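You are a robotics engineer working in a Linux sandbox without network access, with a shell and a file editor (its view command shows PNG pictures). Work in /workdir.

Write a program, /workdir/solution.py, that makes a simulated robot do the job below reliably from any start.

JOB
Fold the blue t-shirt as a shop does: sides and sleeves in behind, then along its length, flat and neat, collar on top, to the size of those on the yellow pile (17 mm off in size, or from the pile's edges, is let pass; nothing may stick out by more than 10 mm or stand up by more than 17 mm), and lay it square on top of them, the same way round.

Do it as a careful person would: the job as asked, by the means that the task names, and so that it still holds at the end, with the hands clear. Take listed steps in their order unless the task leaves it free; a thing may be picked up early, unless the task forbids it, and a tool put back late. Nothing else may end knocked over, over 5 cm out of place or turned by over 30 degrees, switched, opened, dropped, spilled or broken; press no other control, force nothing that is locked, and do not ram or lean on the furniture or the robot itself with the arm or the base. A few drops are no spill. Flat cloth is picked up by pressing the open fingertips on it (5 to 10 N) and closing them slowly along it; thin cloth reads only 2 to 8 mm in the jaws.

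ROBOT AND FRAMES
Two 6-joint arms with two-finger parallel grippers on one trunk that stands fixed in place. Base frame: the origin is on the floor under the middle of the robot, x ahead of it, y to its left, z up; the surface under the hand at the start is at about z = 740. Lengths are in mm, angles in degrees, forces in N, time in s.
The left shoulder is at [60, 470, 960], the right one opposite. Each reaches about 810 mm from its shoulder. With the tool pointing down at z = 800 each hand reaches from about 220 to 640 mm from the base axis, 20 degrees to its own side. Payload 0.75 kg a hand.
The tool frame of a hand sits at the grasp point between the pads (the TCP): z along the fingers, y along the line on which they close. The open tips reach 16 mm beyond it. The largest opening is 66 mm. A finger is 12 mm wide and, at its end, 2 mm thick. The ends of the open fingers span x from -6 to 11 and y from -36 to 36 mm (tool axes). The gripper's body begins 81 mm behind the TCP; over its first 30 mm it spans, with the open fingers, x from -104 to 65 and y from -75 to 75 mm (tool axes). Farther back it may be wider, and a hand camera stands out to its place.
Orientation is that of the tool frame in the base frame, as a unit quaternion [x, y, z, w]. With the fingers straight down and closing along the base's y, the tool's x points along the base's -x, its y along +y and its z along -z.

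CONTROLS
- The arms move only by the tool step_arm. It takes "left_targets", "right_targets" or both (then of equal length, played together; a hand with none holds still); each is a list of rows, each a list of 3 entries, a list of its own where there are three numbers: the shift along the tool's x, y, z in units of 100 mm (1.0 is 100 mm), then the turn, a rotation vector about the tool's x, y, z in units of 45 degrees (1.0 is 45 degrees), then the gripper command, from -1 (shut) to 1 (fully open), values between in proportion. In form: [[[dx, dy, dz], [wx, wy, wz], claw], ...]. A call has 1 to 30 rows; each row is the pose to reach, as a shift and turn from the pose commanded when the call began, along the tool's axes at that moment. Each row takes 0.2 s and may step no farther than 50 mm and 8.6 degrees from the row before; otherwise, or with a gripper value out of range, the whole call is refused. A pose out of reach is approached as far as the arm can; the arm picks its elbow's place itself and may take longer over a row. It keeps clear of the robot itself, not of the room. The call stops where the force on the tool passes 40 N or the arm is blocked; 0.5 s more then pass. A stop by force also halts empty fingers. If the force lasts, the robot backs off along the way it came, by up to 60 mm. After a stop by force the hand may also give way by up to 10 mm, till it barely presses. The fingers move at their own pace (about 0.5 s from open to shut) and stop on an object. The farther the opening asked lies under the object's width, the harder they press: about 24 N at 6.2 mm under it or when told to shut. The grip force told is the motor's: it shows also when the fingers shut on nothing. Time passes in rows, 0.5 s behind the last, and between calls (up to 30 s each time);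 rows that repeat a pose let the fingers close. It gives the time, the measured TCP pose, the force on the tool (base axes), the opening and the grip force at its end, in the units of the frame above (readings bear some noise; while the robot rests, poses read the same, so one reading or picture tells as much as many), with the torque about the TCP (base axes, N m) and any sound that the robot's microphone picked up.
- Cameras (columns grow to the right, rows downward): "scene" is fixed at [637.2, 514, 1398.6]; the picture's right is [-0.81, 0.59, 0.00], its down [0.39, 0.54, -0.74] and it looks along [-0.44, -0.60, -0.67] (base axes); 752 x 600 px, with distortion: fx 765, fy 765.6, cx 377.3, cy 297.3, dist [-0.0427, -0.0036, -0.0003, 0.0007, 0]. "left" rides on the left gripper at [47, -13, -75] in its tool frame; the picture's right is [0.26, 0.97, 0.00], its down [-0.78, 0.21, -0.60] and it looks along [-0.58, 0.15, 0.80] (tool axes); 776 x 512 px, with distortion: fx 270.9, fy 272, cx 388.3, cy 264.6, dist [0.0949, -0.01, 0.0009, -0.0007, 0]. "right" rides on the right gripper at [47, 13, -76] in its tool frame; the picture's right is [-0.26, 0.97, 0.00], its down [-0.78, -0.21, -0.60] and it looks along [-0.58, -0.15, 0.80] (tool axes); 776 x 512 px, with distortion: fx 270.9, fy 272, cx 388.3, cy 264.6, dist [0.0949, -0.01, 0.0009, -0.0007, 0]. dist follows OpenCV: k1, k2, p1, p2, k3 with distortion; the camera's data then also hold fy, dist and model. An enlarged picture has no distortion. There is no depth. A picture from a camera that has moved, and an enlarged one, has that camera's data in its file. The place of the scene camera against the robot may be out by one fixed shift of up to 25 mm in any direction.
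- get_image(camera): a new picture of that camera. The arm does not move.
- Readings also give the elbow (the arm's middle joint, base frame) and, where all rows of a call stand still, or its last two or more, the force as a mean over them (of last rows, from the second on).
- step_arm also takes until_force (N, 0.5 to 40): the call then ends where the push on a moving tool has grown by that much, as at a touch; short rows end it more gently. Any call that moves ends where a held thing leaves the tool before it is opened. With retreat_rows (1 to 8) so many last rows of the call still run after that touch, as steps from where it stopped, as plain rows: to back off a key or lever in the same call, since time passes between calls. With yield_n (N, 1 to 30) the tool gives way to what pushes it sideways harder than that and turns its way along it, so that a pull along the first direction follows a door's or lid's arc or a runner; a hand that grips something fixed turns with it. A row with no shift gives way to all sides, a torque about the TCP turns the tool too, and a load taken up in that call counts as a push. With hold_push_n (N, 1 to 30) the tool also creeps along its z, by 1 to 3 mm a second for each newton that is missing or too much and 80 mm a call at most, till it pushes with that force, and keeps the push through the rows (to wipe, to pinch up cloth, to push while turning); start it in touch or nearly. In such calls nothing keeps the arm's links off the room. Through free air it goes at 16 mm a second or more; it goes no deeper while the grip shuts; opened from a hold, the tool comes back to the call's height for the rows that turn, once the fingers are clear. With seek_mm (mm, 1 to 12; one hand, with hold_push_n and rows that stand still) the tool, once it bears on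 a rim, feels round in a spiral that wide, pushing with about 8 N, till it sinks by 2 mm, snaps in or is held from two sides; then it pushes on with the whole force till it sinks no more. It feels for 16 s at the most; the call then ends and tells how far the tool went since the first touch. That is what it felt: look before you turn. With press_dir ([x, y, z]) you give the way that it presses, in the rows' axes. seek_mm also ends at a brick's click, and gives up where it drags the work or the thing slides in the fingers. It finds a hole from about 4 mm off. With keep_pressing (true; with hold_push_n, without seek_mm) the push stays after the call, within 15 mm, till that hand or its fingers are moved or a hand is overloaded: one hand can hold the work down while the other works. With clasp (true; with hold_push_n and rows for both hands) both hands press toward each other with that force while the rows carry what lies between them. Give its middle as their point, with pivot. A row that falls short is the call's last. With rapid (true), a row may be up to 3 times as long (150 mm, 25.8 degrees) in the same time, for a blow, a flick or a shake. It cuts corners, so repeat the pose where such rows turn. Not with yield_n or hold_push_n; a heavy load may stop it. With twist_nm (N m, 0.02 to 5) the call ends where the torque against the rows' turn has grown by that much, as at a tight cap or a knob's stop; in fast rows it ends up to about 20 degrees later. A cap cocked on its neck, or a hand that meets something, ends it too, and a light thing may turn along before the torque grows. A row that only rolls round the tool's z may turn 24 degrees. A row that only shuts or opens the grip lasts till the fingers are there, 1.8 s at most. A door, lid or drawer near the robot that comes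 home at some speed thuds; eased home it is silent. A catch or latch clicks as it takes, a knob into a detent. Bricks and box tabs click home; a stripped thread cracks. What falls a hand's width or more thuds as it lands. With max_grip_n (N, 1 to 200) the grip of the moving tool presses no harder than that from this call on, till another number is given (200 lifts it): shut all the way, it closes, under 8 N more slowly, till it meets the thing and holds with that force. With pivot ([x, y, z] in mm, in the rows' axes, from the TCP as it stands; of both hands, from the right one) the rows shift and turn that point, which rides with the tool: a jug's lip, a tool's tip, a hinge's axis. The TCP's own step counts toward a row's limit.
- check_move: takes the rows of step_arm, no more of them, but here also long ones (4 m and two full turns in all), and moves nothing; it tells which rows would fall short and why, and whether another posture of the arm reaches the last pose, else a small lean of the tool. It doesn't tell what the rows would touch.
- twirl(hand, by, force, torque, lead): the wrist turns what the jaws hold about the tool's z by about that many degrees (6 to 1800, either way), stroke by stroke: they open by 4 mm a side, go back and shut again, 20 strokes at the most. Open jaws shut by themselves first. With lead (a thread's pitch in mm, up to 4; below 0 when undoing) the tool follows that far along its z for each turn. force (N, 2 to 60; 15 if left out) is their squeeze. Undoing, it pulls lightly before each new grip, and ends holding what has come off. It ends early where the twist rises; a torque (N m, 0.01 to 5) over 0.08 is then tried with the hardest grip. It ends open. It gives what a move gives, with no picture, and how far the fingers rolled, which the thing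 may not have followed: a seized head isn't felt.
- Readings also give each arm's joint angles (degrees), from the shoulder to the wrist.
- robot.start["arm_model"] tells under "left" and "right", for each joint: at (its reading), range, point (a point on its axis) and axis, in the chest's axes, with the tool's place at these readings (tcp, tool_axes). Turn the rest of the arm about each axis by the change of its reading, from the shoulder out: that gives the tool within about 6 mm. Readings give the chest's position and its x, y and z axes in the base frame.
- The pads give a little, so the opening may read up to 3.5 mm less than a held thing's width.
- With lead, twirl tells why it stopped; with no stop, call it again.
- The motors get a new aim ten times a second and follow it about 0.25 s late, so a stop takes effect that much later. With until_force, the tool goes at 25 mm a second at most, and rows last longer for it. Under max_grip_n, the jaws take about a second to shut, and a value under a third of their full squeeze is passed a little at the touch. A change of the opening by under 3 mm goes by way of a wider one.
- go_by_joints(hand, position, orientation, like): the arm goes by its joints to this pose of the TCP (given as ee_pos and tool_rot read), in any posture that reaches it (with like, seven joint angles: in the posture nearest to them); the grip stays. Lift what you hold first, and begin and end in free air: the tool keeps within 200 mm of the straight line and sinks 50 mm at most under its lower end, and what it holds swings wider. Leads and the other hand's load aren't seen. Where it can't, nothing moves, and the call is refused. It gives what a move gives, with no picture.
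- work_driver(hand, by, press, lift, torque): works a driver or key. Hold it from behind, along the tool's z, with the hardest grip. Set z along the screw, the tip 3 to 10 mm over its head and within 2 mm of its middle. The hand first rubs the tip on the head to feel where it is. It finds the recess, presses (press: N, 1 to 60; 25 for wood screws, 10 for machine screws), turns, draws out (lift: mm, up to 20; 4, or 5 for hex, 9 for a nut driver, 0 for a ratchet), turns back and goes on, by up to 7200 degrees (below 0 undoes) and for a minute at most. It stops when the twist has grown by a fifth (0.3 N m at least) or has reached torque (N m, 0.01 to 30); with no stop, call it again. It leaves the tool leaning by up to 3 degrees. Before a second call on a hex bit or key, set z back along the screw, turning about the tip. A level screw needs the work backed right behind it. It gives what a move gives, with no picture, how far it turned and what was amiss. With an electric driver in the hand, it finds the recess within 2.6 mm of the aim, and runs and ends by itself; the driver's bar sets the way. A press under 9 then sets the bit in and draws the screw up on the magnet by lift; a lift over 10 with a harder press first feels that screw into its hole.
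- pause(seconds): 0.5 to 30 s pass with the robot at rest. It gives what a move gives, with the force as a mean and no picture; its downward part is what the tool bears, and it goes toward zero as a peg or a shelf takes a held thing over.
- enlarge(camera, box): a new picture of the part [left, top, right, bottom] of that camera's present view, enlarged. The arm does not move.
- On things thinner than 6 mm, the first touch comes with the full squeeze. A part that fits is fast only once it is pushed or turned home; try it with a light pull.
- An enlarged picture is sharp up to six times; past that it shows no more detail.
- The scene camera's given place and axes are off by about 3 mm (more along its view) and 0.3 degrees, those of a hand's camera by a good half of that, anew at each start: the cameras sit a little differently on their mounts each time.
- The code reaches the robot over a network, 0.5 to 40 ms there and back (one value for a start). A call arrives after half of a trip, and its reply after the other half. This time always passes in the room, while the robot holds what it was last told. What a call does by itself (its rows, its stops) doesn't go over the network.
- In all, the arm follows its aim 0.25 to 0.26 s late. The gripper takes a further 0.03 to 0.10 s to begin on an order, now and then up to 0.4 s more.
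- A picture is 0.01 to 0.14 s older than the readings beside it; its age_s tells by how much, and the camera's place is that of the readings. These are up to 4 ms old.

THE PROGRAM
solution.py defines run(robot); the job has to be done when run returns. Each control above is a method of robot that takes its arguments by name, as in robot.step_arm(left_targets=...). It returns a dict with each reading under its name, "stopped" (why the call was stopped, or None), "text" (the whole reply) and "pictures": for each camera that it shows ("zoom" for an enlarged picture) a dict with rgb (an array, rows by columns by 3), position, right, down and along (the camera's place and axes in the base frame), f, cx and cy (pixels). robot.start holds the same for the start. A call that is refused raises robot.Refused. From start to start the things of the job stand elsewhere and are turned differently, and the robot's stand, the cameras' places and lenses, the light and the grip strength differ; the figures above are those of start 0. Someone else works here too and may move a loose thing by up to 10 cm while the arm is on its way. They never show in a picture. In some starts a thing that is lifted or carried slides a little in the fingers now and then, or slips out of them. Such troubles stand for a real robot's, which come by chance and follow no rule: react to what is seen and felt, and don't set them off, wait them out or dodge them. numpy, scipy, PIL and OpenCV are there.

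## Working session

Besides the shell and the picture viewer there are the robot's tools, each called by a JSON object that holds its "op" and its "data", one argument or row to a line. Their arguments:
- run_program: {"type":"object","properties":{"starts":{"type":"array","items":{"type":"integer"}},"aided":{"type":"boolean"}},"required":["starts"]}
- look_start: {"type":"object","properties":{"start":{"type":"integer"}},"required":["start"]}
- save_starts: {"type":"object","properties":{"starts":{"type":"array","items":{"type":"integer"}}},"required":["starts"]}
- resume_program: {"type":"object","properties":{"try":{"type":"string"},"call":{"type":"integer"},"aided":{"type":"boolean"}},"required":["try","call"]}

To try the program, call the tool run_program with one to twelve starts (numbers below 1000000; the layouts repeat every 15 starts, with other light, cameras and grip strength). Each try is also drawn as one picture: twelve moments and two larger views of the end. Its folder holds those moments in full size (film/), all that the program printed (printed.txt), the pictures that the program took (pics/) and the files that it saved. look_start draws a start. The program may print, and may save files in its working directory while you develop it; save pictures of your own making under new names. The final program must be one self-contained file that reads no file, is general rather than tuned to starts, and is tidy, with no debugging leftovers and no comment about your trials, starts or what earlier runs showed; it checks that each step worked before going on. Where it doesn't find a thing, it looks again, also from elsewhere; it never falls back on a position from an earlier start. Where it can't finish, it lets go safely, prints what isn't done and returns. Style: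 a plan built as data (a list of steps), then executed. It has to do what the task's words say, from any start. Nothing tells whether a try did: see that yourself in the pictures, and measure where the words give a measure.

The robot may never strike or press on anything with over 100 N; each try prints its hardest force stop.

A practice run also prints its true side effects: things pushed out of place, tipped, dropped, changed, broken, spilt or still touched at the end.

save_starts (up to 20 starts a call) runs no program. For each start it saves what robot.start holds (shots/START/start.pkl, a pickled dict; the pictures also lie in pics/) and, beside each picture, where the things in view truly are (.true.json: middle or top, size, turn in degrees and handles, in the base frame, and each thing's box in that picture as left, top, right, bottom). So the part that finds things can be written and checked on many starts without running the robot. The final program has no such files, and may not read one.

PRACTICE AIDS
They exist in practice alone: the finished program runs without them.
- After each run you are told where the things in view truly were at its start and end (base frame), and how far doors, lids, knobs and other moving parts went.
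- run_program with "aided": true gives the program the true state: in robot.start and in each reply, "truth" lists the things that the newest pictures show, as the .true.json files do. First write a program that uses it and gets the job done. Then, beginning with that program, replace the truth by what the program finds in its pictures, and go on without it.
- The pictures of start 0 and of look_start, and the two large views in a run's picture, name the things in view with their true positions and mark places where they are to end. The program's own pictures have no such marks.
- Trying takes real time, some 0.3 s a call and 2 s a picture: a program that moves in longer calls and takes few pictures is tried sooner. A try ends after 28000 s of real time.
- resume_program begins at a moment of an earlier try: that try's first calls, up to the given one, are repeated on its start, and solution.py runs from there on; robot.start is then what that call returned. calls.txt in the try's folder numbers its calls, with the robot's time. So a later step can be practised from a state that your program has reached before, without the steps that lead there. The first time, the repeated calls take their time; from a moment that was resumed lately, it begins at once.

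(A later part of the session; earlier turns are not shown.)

```bash
cd /workdir; cat src/e_steps.py
```

```text
# ---------------------------------------------------------------- steps

class Job:
    """What the steps hand on to one another."""

    def __init__(self, robot):
        self.arms = Arms(robot)
        self.pile = None
        self.pile_home = None
        self.shirt = None
        self.topped = False
        self.neat = False
        self.near_edge = self.left_edge = self.right_bound = None
        self.middle = 0.0
        self.line = 0.0
        self.first_pinch = None
        self.holder = None
        self.held_by_tip = False
        self.span = None


def calibrate(job):
    arms, views = job.arms, {hand: [] for hand in HANDS}
    for x, y, z, yaw, lean in ((330, 300, 1100, 0, 0), (420, 340, 1130, 65, 45), (400, 300, 1000, 20, 15),
                               (330, 260, 970, -65, 15), (330, 280, 1100, -95, 30)):
        arms.swing({hand: (mirrored(hand, x, y, z), tool(SIDE[hand] * yaw, lean)) for hand in HANDS}, jaws=OPEN)
        for hand in HANDS:
            views[hand].append(arms.look(hand))
    for hand in HANDS:
        arms.set_zero(hand, joint_zeros(views[hand]))
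    job.pile = pile_outline(views["left"]) or pile_outline(overlook(arms, 100))
    if job.pile is None:
        raise Setback("the yellow pile is not in sight")
    job.right_bound = right_bound(views["left"] + views["right"], job.pile.points[:, 1].min() - 80)
    job.near_edge, job.left_edge = table_edges(views["left"] + views["right"], job.pile)
    log('zero', arms.zero, 'bound', job.right_bound, job.near_edge, job.left_edge, job.pile.centre)  #dbg


def make_room(job):
    """Slide the pile to the left if it stands where the shirt is to be folded, and choose the line for that."""
    pile = find_pile(job)
    job.pile_home = job.pile_home or tuple(pile.centre)
    shift = min(180 - pile.points[:, 1].min(), job.left_edge - 68 - pile.centre[1])
    if shift > 25:
        move_pile(job, 1, pile.centre[1] + shift, 25)
    left = job.pile.points[:, 1].min()
    job.middle = np.clip(max((job.right_bound + left) / 2, left - 260), -120, 60)
    job.line = np.clip(min(left - 180, max(job.right_bound + 240, -5)), -50, 15)
    log('lane', job.middle, job.line)  #dbg


def lift(job, hand):
    """Raise one hand with its cloth towards the middle of the lane."""
    arms = job.arms
    above = at((arms.place(hand)[:2] + (440, job.middle / 2)) / 2, 1080)
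    arms.trace([arms.shifted({hand: 70 * UP}), {hand: (above, leaned(hand, above, tool(bearing(hand, above)), 30))}])


def put_down(job):
    hand, arms = job.holder, job.arms
    lift(job, hand)
    arms.trace([{hand: carrying(hand, at((430, job.middle), 860), tool(bearing(hand, (430, job.middle))))}])
    let_go(arms, [hand], OPEN)


def pick_up(job):
    arms = job.arms
    by_tip = job.first_pinch is not None
    if by_tip:
        (hand, spot), heights, job.first_pinch = job.first_pinch, [TABLE], None
    elif job.topped:
        hand, spot, heights = "left", job.pile.centre, [TABLE + PILE_HEIGHT + 8]
    else:
        views = overlook(arms, job.middle)
        depth = ndimage.distance_transform_edt(shirt_map(views, TABLE + 25))
        inner = GRID[depth > 0.6 * depth.max()]
        spot = inner[np.linalg.norm(inner - (400, 0), axis=1).argmin()]
        hand, heights = "left" if length(spot - SHOULDER["left"][:2]) < 700 else "right", [TABLE + 25, TABLE]
    arms.swing({OTHER[hand]: rest_pose(OTHER[hand])})
    for z in heights:
        if pinch(arms, {hand: (at(spot, z), pinch_axes(hand, at(spot, z)), 50)}, press=z == heights[-1]):
            break
    check_hold(arms, [hand])
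    lift(job, hand)
    job.holder, job.held_by_tip, job.topped, job.neat = hand, by_tip, False, False


def take_diagonal(job):
    """From tip to lowest tip, until the hands hold a hem corner and the opposite sleeve."""
    arms = job.arms
    depths = itertools.cycle((2, -22, 14))
    depth = next(depths)
    for _ in range(7):
        hang(arms, job.holder)
        span = grab_lowest(arms, job.holder, depth)
        log('span', span)  #dbg
        if span is None:
            depth = next(depths)
            continue
        depth = 2
        points = {hand: np.array([470, job.middle / 2 + SIDE[hand] * max(span - 50, 240) / 2, 1230]) for hand in HANDS}
        arms.swing({hand: (point, leaned(hand, point, tool(bearing(hand, point)), 40)) for hand, point in points.items()})
        check_hold(arms)
        if job.held_by_tip and span > 420:
            job.span = span
            return
        arms.shift({job.holder: 20 * UP}, 40, jaws=OPEN)
        job.holder, job.held_by_tip = OTHER[job.holder], True
    put_down(job)
    raise Setback("the shirt does not hang out to its full length")


def take_sleeves(job):
    """Lay the loose sleeve on the table and change the hem corner for it: it lies on that corner's side."""
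    arms = job.arms

    def station(x, z):
        return abreast(x, job.middle, z, job.span - 20, 50 if x > 450 else 70, 15 if x > 450 else 0)

    def far_tip(view, hand):
        points = GRID[shirt_map([view])] - (0, job.middle)
        return outermost(points[points[:, 0] > points[:, 0].max() - 110], heading(28 * SIDE[hand]))

    arms.trace([station(520, 1140)], rest=3)
    arms.trace([station(515, 1080), station(400, 920), station(325, 860), station(285, 835)], 160)
    check_hold(arms)
    view = arms.look_from_afar()
    hand = max(HANDS, key=lambda hand: far_tip(view, hand) @ heading(28 * SIDE[hand]))
    log('far scene', hand, [(far_tip(view, h), far_tip(view, h) @ heading(28 * SIDE[h])) for h in HANDS]); peek(arms, 'diag')  #dbg
    let_go(arms, [hand])
    point = np.array([430, job.middle + SIDE[hand] * 190, 1150])
    arms.swing({hand: (point, leaned(hand, point, tool(-25 * SIDE[hand], 20)))}, jaws=OPEN)
    view = arms.look(hand)
    tip = far_tip(view, hand)
    log('far tip', hand, tip)  #dbg
    if SIDE[hand] * tip[1] < 35:
        job.holder = OTHER[hand]
        lift(job, job.holder)
        return take_diagonal
    tip, points = tip + (0, job.middle), GRID[shirt_map([view])]
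    outward = angle_of(tip - points[np.linalg.norm(points - tip, axis=1) < 50].mean(0))
    spot = at(tip - 14 * heading(outward), TABLE)
    pinch(arms, {hand: (spot, pinch_axes(hand, spot, outward, 1.5), 44)})
    check_hold(arms)
    arms.shift({hand: 80 * UP for hand in HANDS})


def lay_by_sleeves(job):
    """Spread the hem out near the robot."""
    arms = job.arms

    def station(x, z, spacing=400):
        return abreast(x, job.middle, z, spacing, 50 if x > 440 else 70, 15 if x > 440 else 0)

    arms.trace([station(360, 1120), station(240, 1150)], rest=4)
    peek(arms, 'sleeves')  #dbg
    check_hold(arms)
    arms.trace([station(335, 1075), station(455, 985), station(555, 905, 380)], 160)
    check_hold(arms)
    let_go(arms, HANDS)


def turn_over(job, corners):
    """Begin again with a hand across the shirt at the other hem corner, which ends with the other face up."""
    hand = "left" if corners["left"][1] + corners["right"][1] > 0 else "right"
    spot = corners[OTHER[hand]] + (14, 16 * SIDE[hand])
    job.first_pinch = hand, np.maximum(spot, (262, -np.inf))
    return pick_up


def hem_corners(mask):
    points = GRID[mask]
    points = points[points[:, 0] < points[:, 0].min() + 110]
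    return {hand: outermost(points, heading(140 * SIDE[hand])) for hand in HANDS}


def take_hem(job):
    """Pinch both hem corners, provided that the front lies up."""
    arms = job.arms
    views = overlook(arms, job.middle)
    mask = shirt_map(views)
    corners = hem_corners(mask)
    across = corners["left"] - corners["right"]
    ahead = angle_of(across) - 90
    peek(arms, 'spread'); log('hem', corners, length(across), ahead, 'print', print_area(views, mask))  #dbg
    if not 265 < length(across) < 340 or abs(ahead) > 30:
        raise Setback("the hem does not lie spread out")
    if print_area(views, mask) < 200:
        return turn_over(job, corners)
    inside = {hand: 16 * heading(ahead) - 13 * heading(ahead + 90 * SIDE[hand]) for hand in HANDS}
    refine = closer_tip({hand: ahead + 135 * SIDE[hand] for hand in HANDS}, inside)
    spots = {hand: at(corners[hand] + inside[hand], TABLE) for hand in HANDS}
    if not pinch(arms, {hand: (spots[hand], pinch_axes(hand, spots[hand], ahead, 0.3), 30) for hand in HANDS}, refine):
        let_go(arms, HANDS)
        return take_hem
    log('widths', [arms.reading[h + '_width'] for h in HANDS])  #dbg
    job.span = length(fingertips(arms, "left") - fingertips(arms, "right"))
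    arms.shift({hand: 70 * UP for hand in HANDS})


def lay_flat(job):
    """Let the collar touch down far away and draw the shirt flat towards the robot, front up."""
    arms = job.arms
    on = np.clip(job.near_edge - 235, 0, 20)

    def station(x, z):
        return abreast(x + on, job.line, z, job.span + P['hs'], 85)

    arms.trace([station(360, 1020), station(480, 1240), station(630, 1230)], rest=4)
    peek(arms, 'hang')  #dbg
    arms.trace([station(x, z) for x, z in P['lay']], 140)
    check_hold(arms)
    let_go(arms, HANDS)


def survey(job):
    """Look at the shirt as it lies with its hem towards the robot; gives the area of its print."""
    views = overlook(job.arms, job.line)
    mask = shirt_map(views)
    job.shirt = Outline(mask, 0)
    shirt = job.shirt; peek(job.arms, 'flat'); S = [a for a in range(30, 390, 50) if a + 25 < shirt.size[0]]; log('flat', shirt.near, shirt.size, 'collar', shirt.collar(shirt.middle(40, 80)), print_area(views, mask), 'left', [round(shirt.edge('left', a, a + 20)) for a in S], 'right', [round(shirt.edge('right', a, a + 20)) for a in S])  #dbg
    return print_area(views, mask)


def check_flat(job):
    printed, shirt = survey(job), job.shirt
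    if printed < 600 or shirt.size[0] < 418 or not 285 < shirt.width(40, 80) < 345:
        return take_hem


def turn_under(arms, grips, outward, drag):
    """Lift the cloth by a line so that the flap outside it hangs, and lay it down again with the flap beneath.

    grips: {hand: (spot on the line, tool axes, depth of the flap there, room to move inward)}.
    """
    pinch_both(arms, {hand: (spot, axes, 34) for hand, (spot, axes, _, _) in grips.items()})
    taut = {hand: 3 * heading(angle_of(grips[hand][0] - grips[OTHER[hand]][0])) for hand in HANDS}

    def station(inward, height, shift=np.zeros(3)):
        return {hand: carrying(hand, spot + shift + at(taut[hand] - inward * min(depth + 8, room) * heading(outward),
                                                       height * (depth + 20)), axes, 582)
                for hand, (spot, axes, depth, room) in grips.items()}

    arms.trace([station(0.1, 0.4), station(0.5, 0.83), station(1, 1)], 120, rest=2)
    peek(arms, 'up')  #dbg
    arms.trace([station(0.9, 0.83), station(0.45, 0.57), station(0.16, 0.34)], 100)
    arms.trace([arms.trued(station(0, 0, at(drag, 14)))], 70)
    let_go(arms, HANDS)


def tuck_side(job, hand, hem, shoulder):
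    """Turn one side under along the line between two places across the shirt, at its hem and at its shoulder."""
    shirt, near = job.shirt, OTHER[hand]
    far_spot = at(shirt.point(shirt.ends(shoulder)[1] - 16, shoulder), TABLE)
    near_spot = at(shirt.point(max(shirt.ends(hem)[0] + 24, job.near_edge + 12 - shirt.near), hem), TABLE)
    ahead = angle_of(far_spot - near_spot)
    forward_reach, side_reach = np.abs(far_spot - SHOULDER[hand])[:2]
    grips = {hand: (far_spot, pinch_axes(hand, far_spot, ahead + 90, 0.4), 130,
                    np.sqrt(max(768 ** 2 - forward_reach ** 2, side_reach ** 2)) - side_reach),
             near: (near_spot, leaned(near, near_spot + 10 * UP, tool(ahead, -12), 0, 590), 88, np.inf)}
    log('tuck', far_spot, near_spot)  #dbg
    turn_under(job.arms, grips, 90 * SIDE[hand], (np.clip(job.near_edge + 22 - near_spot[0], 0, 15), 4 * SIDE[hand]))
    job.arms.swing({hand: rest_pose(hand)})
    job.arms.swing({near: rest_pose(near)})


def tuck_right(job):
    shirt = job.shirt
    middle = shirt.edge("left", 40, 80) - max(shirt.width(40, 80), 305) / 2
    tuck_side(job, "right", middle - P['wh'] / 2 + 8, shirt.collar(middle) - P['ws'] / 2 + 8)


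def check_right(job):
    survey(job)
    shirt = job.shirt
    if shirt.size[0] < 410 or shirt.width(40, 80) < 195:
        raise Setback("the shirt has got out of shape")
    rows = shirt.edges(40, 360)
    line = np.interp(rows[:, 0], (40, 360), rows[[0, -1], 2])
    if shirt.width(40, 80) > 270 or (line - rows[:, 2]).max() > 30:
        return tuck_right


def tuck_left(job):
    shirt = job.shirt
    tuck_side(job, "left", shirt.edge("right", 30, 70) + P['wh'] - 8, shirt.edge("right", 340, 380) + P['ws'] - 8)


def check_strip(job):
    survey(job)
    strip = job.shirt
    if strip.size[0] < 410 or strip.width(40, 80) < 125:
        raise Setback("the shirt has got out of shape")
    rows = strip.edges(20, strip.size[0] - 30)
    if (rows[:, 1] - rows[:, 2]).max() > P['wmax']:
        return tuck_left


def find_pile(job):
    """Measure the pile; where the shirt hides a part of it, its last known place holds."""
    pile = pile_outline(view_pile(job.arms, job.pile.centre), job.topped)
    log('pile', pile and (pile.centre, pile.ahead, pile.size)); peek(job.arms, 'pile')  #dbg
    if pile and (job.topped or np.abs(pile.size - PACKET).max() < 22):
        job.pile = pile
    return job.pile


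def move_pile(job, axis, goal, slack):
    """Slide the pile along x (0) or y (1) to a goal."""
    for _ in range(3):
        shift = (goal - job.pile.centre[axis]) * np.eye(2)[axis]
        if length(shift) < slack:
            return
        push_pile(job.arms, job.pile.centre, shift)
        job.pile.centre = job.pile.centre + shift
        find_pile(job)


def draw_pile_near(job):
    """Slide the pile up to the strip, so near to the robot that the right hand reaches past its far edge."""
    strip = job.shirt
    job.arms.swing({"right": rest_pose("right")})
    pile = find_pile(job)
    beside = strip.points[strip.points[:, 0] < 520, 1].max() + PACKET[1] / 2 + 14
    beside = beside if pile.centre[1] > beside + 15 else pile.centre[1]
    near = np.clip(farthest("right", beside - 55, 778) - PACKET[0] / 2 - 32, 352, 400)
    move_pile(job, 0, min(pile.centre[0], near), 12)
    move_pile(job, 1, beside, 15)


def lay_on_pile(job):
    """Raise the strip where the fold is to be, take it behind the pile and draw it over the far edge."""
    arms, pile, strip = job.arms, job.pile, job.shirt
    strip.straighten((40, 80), (300, 360))
    along = strip.size[0] - P['L1']
    line, half = strip.middle(along - 20, along + 20), strip.width(along - 20, along + 20) / 2 - 30
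    pinch_both(arms, {hand: (at(strip.point(along, line + SIDE[hand] * half), TABLE),
                             sideways(hand, strip.ahead, 80, lean), 64) for hand, lean in (("left", 24), ("right", 32))})
    log('half', half, strip.ahead)  #dbg

    def station(middle, ahead, height):
        middle = np.minimum(middle, (farthest("right", middle[1] - half, 788), np.inf))
        spots = {hand: at(middle + SIDE[hand] * (half + 2) * heading(ahead + 90), TABLE + height) for hand in HANDS}
        yaws = {hand: max(70, SIDE[hand] * (ahead - bearing(hand, spots[hand]))) for hand in HANDS}
        return {hand: carrying(hand, spots[hand], sideways(hand, ahead, yaws[hand], 32), 590) for hand in HANDS}

    def over(beyond, height):
        return arms.trued(station(far_edge + beyond * pile.axes[0], pile.ahead, height))

    start, far_edge = strip.point(along, line), pile.centre + PACKET[0] / 2 * pile.axes[0]
    on = max(110, far_edge[0] + 62 - start[0])
    arms.trace([station(start + part * on * strip.axes[0], strip.ahead, height)
                for part, height in ((0.2, 60), (0.6, 125), (1, 180))], 100)
    peek(arms, 'hung')  #dbg
    check_hold(arms)
    halfway = np.array([far_edge[0] + 55, (start[1] + far_edge[1]) / 2])
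    arms.trace([arms.trued(station(halfway, pile.ahead, 180)), over(28, 180)], 100)
    peek(arms, 'behind')  #dbg
    check_hold(arms)
    arms.trace([over(-20, 170), over(-60, 155), over(-120, 122), over(-160, 95)], 100)
    arms.trace([over(-185, 72), over(P['end'], 62)], 70)
    peek(arms, 'laid'); log('widths', [arms.reading[h + '_width'] for h in HANDS])  #dbg
    let_go(arms, HANDS, 50)
    job.topped = True
    arms.swing({hand: rest_pose(hand) for hand in HANDS})
    arms.swing({'right': (np.array([pile.centre[0] + 10, pile.centre[1] - 255, 865]), tool(75, 60))}); arms.look('right'); arms.swing({'right': rest_pose('right')})  #dbg


def check_packet(job):
    """Compare the folded shirt's edges with the pile's."""
    pile = job.pile
    packet = Outline(shirt_map(view_pile(job.arms, pile.centre), TABLE + PILE_HEIGHT + 12), pile.ahead)
    local = packet.local - pile.axes @ pile.centre
    beyond = np.r_[np.percentile(local, 99.9, axis=0), -np.percentile(local, 0.1, axis=0)] - np.tile(PACKET / 2, 2)
    log('done', packet.centre - pile.centre, packet.size, 'far,left,near,right', beyond, 'widths', [round(packet.width(a, a + 10)) for a in range(15, int(packet.size[0]) - 15, 40)]); peek(job.arms, 'done')  #dbg
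    job.neat = beyond.max() <= 10 and beyond.min() >= -17 and np.abs(packet.size - PACKET).max() <= 17
    if not job.neat and job.arms.reading["time"] < P['redo']:
        raise Setback("the folded shirt does not match the pile")


def put_pile_back(job):
    for axis, slack in ((1, 16), (0, 24)):
        move_pile(job, axis, job.pile_home[axis], slack)
    if length(job.pile.centre - job.pile_home) > 40:
        raise Setback("the pile does not slide back to its place")
```

```bash
cd /workdir; cat src/f_plan.py dev/p.py dev/x3.py dev/bs.py dev/resume.py dev/ed.py
```

```text
# ---------------------------------------------------------------- plan

# What is to be done, the step that does it, and the step to go back to if it fails with empty hands.
PLAN = [
    ("find the joints' errors, the pile and the free part of the table", calibrate, calibrate),
    ("make room for folding", make_room, make_room),
    ("pick the shirt up", pick_up, make_room),
    ("hold it by a hem corner and the opposite sleeve", take_diagonal, make_room),
    ("hold it by both sleeves", take_sleeves, make_room),
    ("spread the hem out", lay_by_sleeves, make_room),
    ("hold it by both hem corners", take_hem, make_room),
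    ("lay it flat, front up", lay_flat, make_room),
    ("check that it lies flat", check_flat, make_room),
    ("fold the right side and sleeve in behind", tuck_right, check_flat),
    ("check the right side", check_right, make_room),
    ("fold the left side and sleeve in behind", tuck_left, check_right),
    ("check the width", check_strip, make_room),
    ("bring the pile within reach of both hands", draw_pile_near, check_strip),
    ("fold it along its length and lay it on the pile", lay_on_pile, check_strip),
    ("check that it lies square on the pile", check_packet, make_room),
    ("slide the pile back to its place", put_pile_back, put_pile_back),
]
ACTIONS = [action for _, action, _ in PLAN]
MOST_TRIES, MOST_STEPS, MOST_SECONDS = 3, 150, 1800


def release(arms, hands):
    """Open the hands and take them to rest."""
    for hand in hands:
        arms.shift({hand: 0 * UP}, jaws=OPEN, rest=2)
        if arms.place(hand)[2] < 900:
            arms.trace([{hand: carrying(hand, at(arms.place(hand), 920), arms.aim(hand)[1])}])
    for hand in sorted(hands, key=lambda hand: -arms.place(hand)[0]):
        arms.swing({hand: rest_pose(hand)})


def recover(job, fallback):
    """After a setback: let go of the shirt, but for one hand, and give the step to go on with."""
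    arms = job.arms
    holding = [hand for hand in HANDS if arms.holds(hand)][:1]
    release(arms, [hand for hand in HANDS if hand not in holding])
    if not holding:
        return fallback
    job.holder, job.held_by_tip = holding[0], False
    if job.pile.centre[1] > 235:
        lift(job, job.holder)
        return take_diagonal
    put_down(job)
    return make_room


def attempt(job, action):
    """Run one step and give the next, or None after the last."""
    index = ACTIONS.index(action)
    description, _, fallback = PLAN[index]
    try:
        return action(job) or (ACTIONS + [None])[index + 1]
    except Setback as setback:
        print(f"Could not {description}: {setback}.")
        log('SETBACK', setback); peek(job.arms, 'setback')  #dbg
        job.setbacks = getattr(job, 'setbacks', 0) + 1  #dbg
        if job.setbacks > globals().get('SETBACKS', 0): raise SystemExit  #dbg
    for _ in range(MOST_TRIES):
        try:
            return recover(job, fallback)
        except Setback as setback:
            print(f"Could not get clear: {setback}.")
            log('SETBACK in recover', setback)  #dbg
    return fallback


def give_up(job):
    """Lay down what is held, restore the pile's place and park the hands."""
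    holding = [hand for hand in HANDS if job.arms.holds(hand)]
    steps = [lambda: release(job.arms, holding[1:]), lambda: put_down(job)] if holding else []
    steps += [lambda: release(job.arms, HANDS)] + [lambda: put_pile_back(job)] * (job.pile_home is not None)
    job.holder = holding[0] if holding else None
    for step in steps:
        try:
            step()
        except Setback as setback:
            print(f"Could not tidy up: {setback}.")


def run(robot):
    job, action, tries = Job(robot), calibrate, collections.Counter()
    if 'RESUME' in globals(): action = ACTIONS[RESUME(job, ACTIONS)]  #dbg
    for _ in range(MOST_STEPS):
        if action in (pick_up, take_diagonal):
            tries.clear()
        tries[action] += 1
        if tries[action] > MOST_TRIES:
            if action in (calibrate, make_room, put_pile_back):
                break
            action = make_room
        log('=====', action.__name__, 'call', robot._n, 't', job.arms.reading.get('time'))  #dbg
        pickle.dump(({k: (vars(v) if k in ('pile', 'shirt') and v else v) for k, v in vars(job).items() if k != 'arms'}, dict({k: getattr(job.arms, k) for k in ('zero', 'sent', 'planned', 'jaws')}, reading={k: v for k, v in job.arms.reading.items() if k != 'pictures'}), action.__name__), open('state_%d.pkl' % robot._n, 'wb'))  #dbg
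        if action.__name__ in globals().get('STOP_AT', ()) or job.arms.reading.get('time', 0) > globals().get('T_MAX', {}).get(action.__name__, 1e9): return  #dbg
        action = attempt(job, action)
        if action is None or (action is pick_up and job.arms.reading["time"] > MOST_SECONDS):
            break
    log('===== end call', robot._n, 't', job.arms.reading.get('time'))  #dbg
    if action is not None:
        give_up(job)
        print("Not done: " + "; ".join(description for description, _, _ in PLAN[ACTIONS.index(action):]) + ".")
    elif job.neat:
        print("The shirt lies folded on the pile.")
    else:
        print("Not done: the folded shirt lies on the pile, but does not match its edges.")
_run0 = run  #dbg
def run(robot):  #dbg
    try: _run0(robot)  #dbg
    except SystemExit: pass  #dbg
P.update(lay=[(625,1147),(546,1112),(406,997),(284,877),(224,786)])
P.update(wh=154, ws=172, wmax=215, hs=10)
P.update(L1=225, end=-196, redo=0)
SETBACKS = 4
T_MAX = dict(pick_up=250, take_diagonal=280, take_hem=400, tuck_right=440, tuck_left=470)
"batch summary: python3 dev/bs.py [prefix]"
import sys,os,re,glob
p=sys.argv[1] if len(sys.argv)>1 else sorted(os.listdir('/workdir/runs'))[-1][:3]
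S=dict(calibrate='cal',make_room='room',pick_up='pick',take_diagonal='diag',take_sleeves='slv',lay_by_sleeves='layS',take_hem='hem',lay_by_hem='layH',check_face='face',fold_left_sleeve='fL',fold_right_sleeve='fR',fold_sides='sides',fold_length='len',draw_pile_near='draw',lay_on_pile='lay',put_pile_back='back',recover='REC')
for r in sorted(glob.glob(f'/workdir/runs/{p}_*'),key=lambda r:int(r.split('start')[1])):
    o=[]
    for l in open(r+'/log.txt'):
        w=l.split()
        if l.startswith('====='): o.append(S.get(w[1],w[1])+(f"@{float(w[5]):.0f}" if w[1] in('check_face','end','put_pile_back','recover') and len(w)>5 else ''))
        elif l.startswith('span'): o.append(w[1].split('.')[0])
        elif l.startswith('SETBACK'): o.append('<'+' '.join(w[1:])[:60]+'>')
    pr=open(r+'/printed.txt').read()
    print(r.split('start')[1],' '.join(o),('CRASH '+pr[-300:]) if 'Traceback' in pr else '')
"python3 dev/resume.py RUN CALL(state number) [STEP] [python lines...] : builds solution.py that goes on from that state"
import sys,base64,subprocess,pickle
run,n=sys.argv[1:3]; raw=open(f'/workdir/runs/{run}/state_{n}.pkl','rb').read()
step=sys.argv[3] if len(sys.argv)>3 and sys.argv[3]!='-' else pickle.loads(raw)[2]
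open('/workdir/dev/_r.py','w').write(f'''
import base64
STATE=pickle.loads(base64.b64decode({base64.b64encode(raw)!r}))
def RESUME(job,actions):
    vars(job).update(STATE[0]); vars(job.arms).update(STATE[1]); job.setbacks=0
    if 'planned' not in STATE[1]: A=job.arms; A.planned={{h:offset_joints(h,A.sent[h],A.zero[h]) for h in HANDS}}; A.sent={{h:forward(h,A.sent[h]) for h in HANDS}}
    d=job.pile or dict(centre=np.array([400,335.])); job.pile=Outline.__new__(Outline); vars(job.pile).update(d)
    if isinstance(job.shirt, dict): d=job.shirt; job.shirt=Outline.__new__(Outline); vars(job.shirt).update(d)
    return [a.__name__ for a in actions].index({step!r})
_run=run
def run(robot):
    robot.start=STATE[1]['reading']; _run(robot)
'''+'\n'.join(open(a).read() if a.endswith('.py') else a for a in sys.argv[4:])+'\n')
subprocess.run(['python3','/workdir/build.py','/workdir/dev/_r.py']); tm=pickle.loads(raw)[1]['reading']['time']; print('resume',run,'call',[l.split()[0] for l in open(f'/workdir/runs/{run}/calls.txt') if l.split()[0].isdigit() and abs(float(l.split()[1])-tm)<.11],step)
def sub(f,*pairs):
    f='/workdir/src/'+f; s=open(f).read()
    for a,b in pairs:
        assert a in s,(f,a)
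        s=s.replace(a,b)
    open(f,'w').write(s)
```

```bash
cd /workdir; for p in $(ls runs | cut -c1-3 | sort -u | tail -45); do n=$(ls -d runs/${p}_* | wc -l); if [ $n -gt 2 ]; then echo "== $p"; python3 dev/bs.py $p | cut -c1-230; fi; done; cat dev/mock.py | head -60; cat dev/lib.py dev/ov.py
```

```text
== 081
15 cal room pick diag 342 490 slv diag <a move was cut short> REC@103 room pick diag 441 458 396 432 None None None <the shirt does not hang out to its full length> REC@264 diag 403 457 433 428 None 382 <the cloth slipped out of t
16 cal room pick diag 347 486 slv diag 480 slv layS hem layH face@183 fL fR sides len <the cloth slipped out of the fingers> 
17 cal room <a move was cut short> REC@26 room <a move was cut short> REC@42 room <a move was cut short> REC@57 room <a move was cut short> REC@73 room <a move was cut short> 
18 cal room pick diag 361 456 465 slv layS hem layH face@185 fL fR sides len draw lay back@368 
19 cal room <a move was cut short> REC@26 room <a move was cut short> REC@42 room <a move was cut short> REC@57 room pick diag 279 474 slv layS hem layH face@208 fL fR sides len <a move was cut short> 
20 cal room <a move was cut short> REC@27 room <a move was cut short> REC@43 room <a move was cut short> REC@59 room <a move was cut short> REC@75 room <a move was cut short> 
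21 cal room pick diag 281 471 slv diag 467 slv layS hem layH face@194 fL fR sides len <a move was cut short> 
23 cal room pick diag 342 <a move was cut short> REC@73 diag 481 434 451 449 478 slv diag 444 446 440 477 slv diag 442 439 461 479 slv diag None 455 464 slv 
25 cal room <a move was cut short> REC@26 room <a move was cut short> REC@43 room <a move was cut short> REC@60 room <a move was cut short> REC@76 room <a move was cut short> 
26 cal room <a move was cut short> REC@26 room <a move was cut short> REC@43 room <a move was cut short> REC@59 room <a move was cut short> REC@75 room <a move was cut short> 
27 cal room pick diag None 380 479 slv diag None 459 473 slv diag None None None None 451 460 437 <the shirt does not hang out to its full length> REC@328 diag 453 459 475 slv diag 445 479 slv 
28 cal room pick diag 381 476 slv layS hem <the cloth slipped out of the fingers> REC@142 room pick diag 396 479 slv diag 475 slv layS hem layH face@318 fL fR sides len <a move was cut short> 
== 101
30 cal room pick diag 356 CRASH .py", line 732, in grab_lowest
    tip = lowest(points[np.abs((points - top)[:, :2] @ heading(bearing(hand, top))) < 12])
  File "solution.py", line 616, in lowest
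    bottom = np.sort(points[:, 2])[3]
             ~~~~~~~~~~~~~~~~~~~~~^^^
IndexError: index 3 is out of bounds for axis 0 with size 0

34 cal room pick diag 282 427 slv diag 450 slv layS hem pick diag 399 449 slv diag 448 slv layS hem lay_flat tuck_right pick diag 366 423 slv diag 457 slv layS hem lay_flat tuck_right pick 
38 cal room pick diag 325 467 slv layS hem pick diag 402 452 slv diag 457 slv layS hem <the hem does not lie spread out> REC@259 room pick diag 352 440 slv diag 447 slv layS hem lay_flat tuck_right pick diag 363 439 slv diag 459 s
42 cal room pick diag 374 447 slv layS hem <the hem does not lie spread out> REC@126 room pick diag 314 467 slv diag 441 slv layS hem lay_flat tuck_right <a move fell short> REC@328 diag None 423 439 slv layS hem <the hem does not
== 105
45 cal room pick diag None None 339 485 slv layS hem <the hem does not lie spread out> room pick diag 222 196 425 slv layS hem pick 
47 cal room pick diag 295 None None None None None None <the shirt does not hang out to its full length> room pick diag 271 480 slv <the blue shirt is not in sight> diag 
48 cal room pick diag 375 438 slv layS hem <the hem does not lie spread out> room pick diag 331 450 slv layS hem <the hem does not lie spread out> room pick 
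50 cal room pick diag 323 450 slv layS hem lay_flat check_flat tuck_right <the fingers did not get the cloth> check_flat tuck_right <the fingers did not get the cloth> check_flat tuck_right <the fingers did not get the cloth> room
56 cal room pick diag 339 442 slv layS hem pick diag 399 444 slv layS hem lay_flat check_flat hem lay_flat check_flat hem lay_flat check_flat room pick 
58 cal room pick diag 311 427 slv diag 426 slv layS hem <the hem does not lie spread out> room pick diag 431 424 slv layS hem lay_flat check_flat tuck_right check_right tuck_left check_strip draw lay check_packet back@494 end@530 
"dry run of solution.py: ideal arms, canned pictures"
import sys,os,glob,re,json,pickle; sys.path.insert(0,'/workdir/dev')
from util import load
os.makedirs('/tmp/mock',exist_ok=True); os.chdir('/tmp/mock')
exec(open('/workdir/solution.py').read())
src=open('/workdir/dev/lib.py').read(); exec(src[src.index('def views_of'):src.index('def top(')])
def sets(run):
    run='/workdir/runs/'+run; V=views_of(run); k=0; o={}
    for l in open(run+'/log.txt'):
        if l.startswith('  look'): k+=1
        w=l.split()[0]
        if w in('hem','flat','pile','done'): o.setdefault(w,[]).append(V[k-(2 if w in('pile','done') else 4):k])
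    return o,V
A,_=sets('104_start42'); B,_=sets('103_start42'); C,V0=sets('101_start42')
class R:
    class Refused(Exception): pass
    def __init__(s):
        s.start=pickle.load(open('/workdir/shots/0/start.pkl','rb')); s.r={k:v for k,v in s.start.items() if k!='pictures'}; s._n=0; s.r['stopped']=None; s.r['text']=''
        s.pose={h:(np.array(s.r[h+'_ee_pos']),Rotation.from_quat(s.r[h+'_tool_rot']).as_matrix()) for h in HANDS}
    def put(s,h,p,a):
        s.pose[h]=p,a; q=inverse(h,p,a); s.r=dict(s.r); s.r[h+'_ee_pos']=p; s.r[h+'_tool_rot']=Rotation.from_matrix(a).as_quat(); s.r[h+'_joint angles']=np.insert(q*MIRROR[h],2,0); s.r[h+'_ft_force']=[0,0,10]
        if length(forward(h,q)[0]-p)>3: print('  UNREACHABLE',h,p)
    def go_by_joints(s,hand,position,orientation,like): s._n+=1; s.put(hand,np.array(position),Rotation.from_quat(orientation).as_matrix()); return s.r
    def step_arm(s,**k):
        s._n+=1
        for name,rows in k.items():
            h=name[:-8]; p0,a0=s.pose[h]; last=p0,a0
            for d,w,c in rows:
                p,a=p0+a0@np.array(d)*100,a0@Rotation.from_rotvec(np.array(w)*45,degrees=True).as_matrix()
                if length(p-last[0])>50 or turn_between(a,last[1])>8.6: print('  ROW TOO LONG',h,length(p-last[0]),turn_between(a,last[1]))
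                last=p,a; s.put(h,p,a)
            s.r[h+'_width']=max(5,(c+1)*33)
        s.r['time']+=.5+.2*len(rows); return s.r
    def get_image(s,camera): return {}
cal=list(V0[:10]); ov=[C['hem'][0],A['hem'][0],A['flat'][0],B['flat'][1],B['flat'][2]]; 
_ov=overlook; _vp=view_pile
Arms.look=lambda self,h: next((cal.pop(i) for i,v in enumerate(cal) if v.hand==h),A['hem'][0][0])
Arms.look_from_afar=lambda self: A['hem'][0][0]
def overlook(arms,lane): _ov(arms,lane); return ov.pop(0) if len(ov)>1 else ov[0]
def view_pile(arms,near):
    _vp(arms,near); f=sys._getframe(1).f_code.co_name
    return B['done'][0] if f=='check_packet' else min(B['pile'][:3],key=lambda vs:length(pile_outline(vs).centre-near))
def grab_lowest(a,h,d): a.swing({OTHER[h]:level_pose(OTHER[h],at((420,0),900))},jaws=SHUT); return 500
T_MAX={}
_po=pile_outline
def pile_outline(v,t=False):
    o=_po(v,t); f=sys._getframe(1)
    if f.f_code.co_name=='find_pile': o.centre=f.f_locals['job'].pile.centre
    return o
if 'P' in globals(): P['wmax']=260
r=R(); run(r); print(r.r['time'],r._n)
if os.path.exists('log.txt'): os.system("grep -v '^  \\|^peek' log.txt | cut -c1-200")
import sys,os,glob,json,re,numpy as np,cv2,runpy
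from PIL import Image
sys.path.insert(0,'/workdir/dev')
from util import load,save
_c=os.getcwd(); os.chdir('/tmp')
exec(''.join(open(f).read() for f in sorted(glob.glob('/workdir/src/*.py'))))
os.chdir(_c)
def log(*a): print(*a)
def views_of(run):
    "views of a try, from its log"
    L=[(m.group(1),int(m.group(2)),json.loads(m.group(3))) for m in re.finditer(r'look (\w+) (\d+) (.*)',open(run+'/log.txt').read())]
    fs=sorted(f for f in glob.glob(run+'/pics/*.png') if re.search(r'\d_(left|right).png',f))[-len(L):]
    V=[]
    for f,(h,n,(q,z)) in zip(fs,L):
        assert h in f,(f,h)
        v=View(load(f),h,np.array(q),np.array(z)); v.n=n; v.f=f; V.append(v)
    return V
def top(v,z=742,xr=(170,720),yr=(-450,450),s=1.5,dim=True):
    xs=np.arange(xr[1],xr[0],-s); ys=np.arange(yr[1],yr[0],-s)
    P=np.stack(list(np.meshgrid(xs,ys,indexing='ij'))+[np.full((len(xs),len(ys)),z)],-1)
    c,r,ok=v.project(P); im=cv2.remap(v.rgb,np.float32(c),np.float32(r),cv2.INTER_LINEAR)
    if dim: im[~ok]=im[~ok]//2
    for x in range(200,800,100): cv2.line(im,(0,int((xr[1]-x)/s)),(8,int((xr[1]-x)/s)),(0,255,0)); cv2.putText(im,str(x),(9,int((xr[1]-x)/s)+4),0,.35,(0,255,0))
    for y in range(-600,700,100): cv2.line(im,(int((yr[1]-y)/s),0),(int((yr[1]-y)/s),8),(0,255,0)); cv2.putText(im,str(y),(int((yr[1]-y)/s)-10,18),0,.35,(0,255,0))
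    return im
def raw(v,k=.5): return cv2.resize(v.rgb[::-1,::-1],None,fx=k,fy=k,interpolation=cv2.INTER_AREA)
def sheet(ims,cols,out='/workdir/view/a.png',names=None):
    w=max(i.shape[1] for i in ims); h=max(i.shape[0] for i in ims); M=np.zeros((h*((len(ims)+cols-1)//cols),w*cols,3),np.uint8)
    for i,im in enumerate(ims):
        im=np.ascontiguousarray(im)
        if names: cv2.putText(im,str(names[i]),(30,im.shape[0]-5),0,.45,(255,255,0),1)
        M[(i//cols)*h:(i//cols)*h+im.shape[0],(i%cols)*w:(i%cols)*w+im.shape[1]]=im
    save(M,out)
def mosaic(vs,z=750,s=1.5,size=(335,420),yc=None,x1=700):
    if yc is None:
        try: yc=GRID[shirt_map(vs,z)][:,1].mean()
        except Setback: yc=0
    xs=x1-s*np.arange(size[0]); ys=yc+s*size[1]/2-s*np.arange(size[1])
    Pn=np.stack(list(np.meshgrid(xs,ys,indexing='ij'))+[np.full(size,z)],-1); T=np.zeros(size+(3,)); W=np.zeros(size)
    for v in vs:
        c,r,ok=v.project(Pn); d=np.linalg.norm(Pn-v.position,axis=-1); w=ok*((v.position[2]-z)/d)**30/d**2
        T+=w[...,None]*cv2.remap(v.rgb,np.float32(c),np.float32(r),cv2.INTER_CUBIC); W+=w
    im=np.uint8(T/np.maximum(W,1e-300)[...,None])
    for x in range(200,800,50): cv2.line(im,(0,int((x1-x)/s)),(6,int((x1-x)/s)),(0,255,0)); x%100 or cv2.putText(im,str(x),(7,int((x1-x)/s)+4),0,.35,(0,120,0))
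    for y in range(-600,700,50): cv2.line(im,(int((ys[0]-y)/s),0),(int((ys[0]-y)/s),6),(0,255,0)); y%100 or cv2.putText(im,str(y),(int((ys[0]-y)/s)-10,16),0,.35,(0,120,0))
    return im
"python3 dev/ov.py PREFIX [kinds] : top views of each overlook (hem, flat) in a batch"
import sys; sys.path.insert(0,'/workdir/dev')
from lib import *
kinds=sys.argv[2].split(',') if len(sys.argv)>2 else ['hem','flat']
ims,N=[],[]
for run in sorted(glob.glob('/workdir/runs/'+sys.argv[1]+'*')):
    V=views_of(run); k=0
    for l in open(run+'/log.txt'):
        if l.startswith('  look'): k+=1
        if l.split()[0] in kinds:
            n=2 if l.split()[0] in('done','pile') else 1 if l.startswith('far') else 4
            ims.append(mosaic(V[k-n:k],792 if l.startswith('done') else 748,s=1.1 if l.startswith('done') else 2,size=(260,315),x1=int(GRID[shirt_map(V[k-n:k],792)][:,0].mean()+143) if l.startswith('done') else 700)); N.append(run.split('start')[1]+' '+l.split()[0]+' '+str(V[k-1].n))
sheet([np.uint8(255*(i/255.)**.75) for i in ims[:16]],4,names=N)
```

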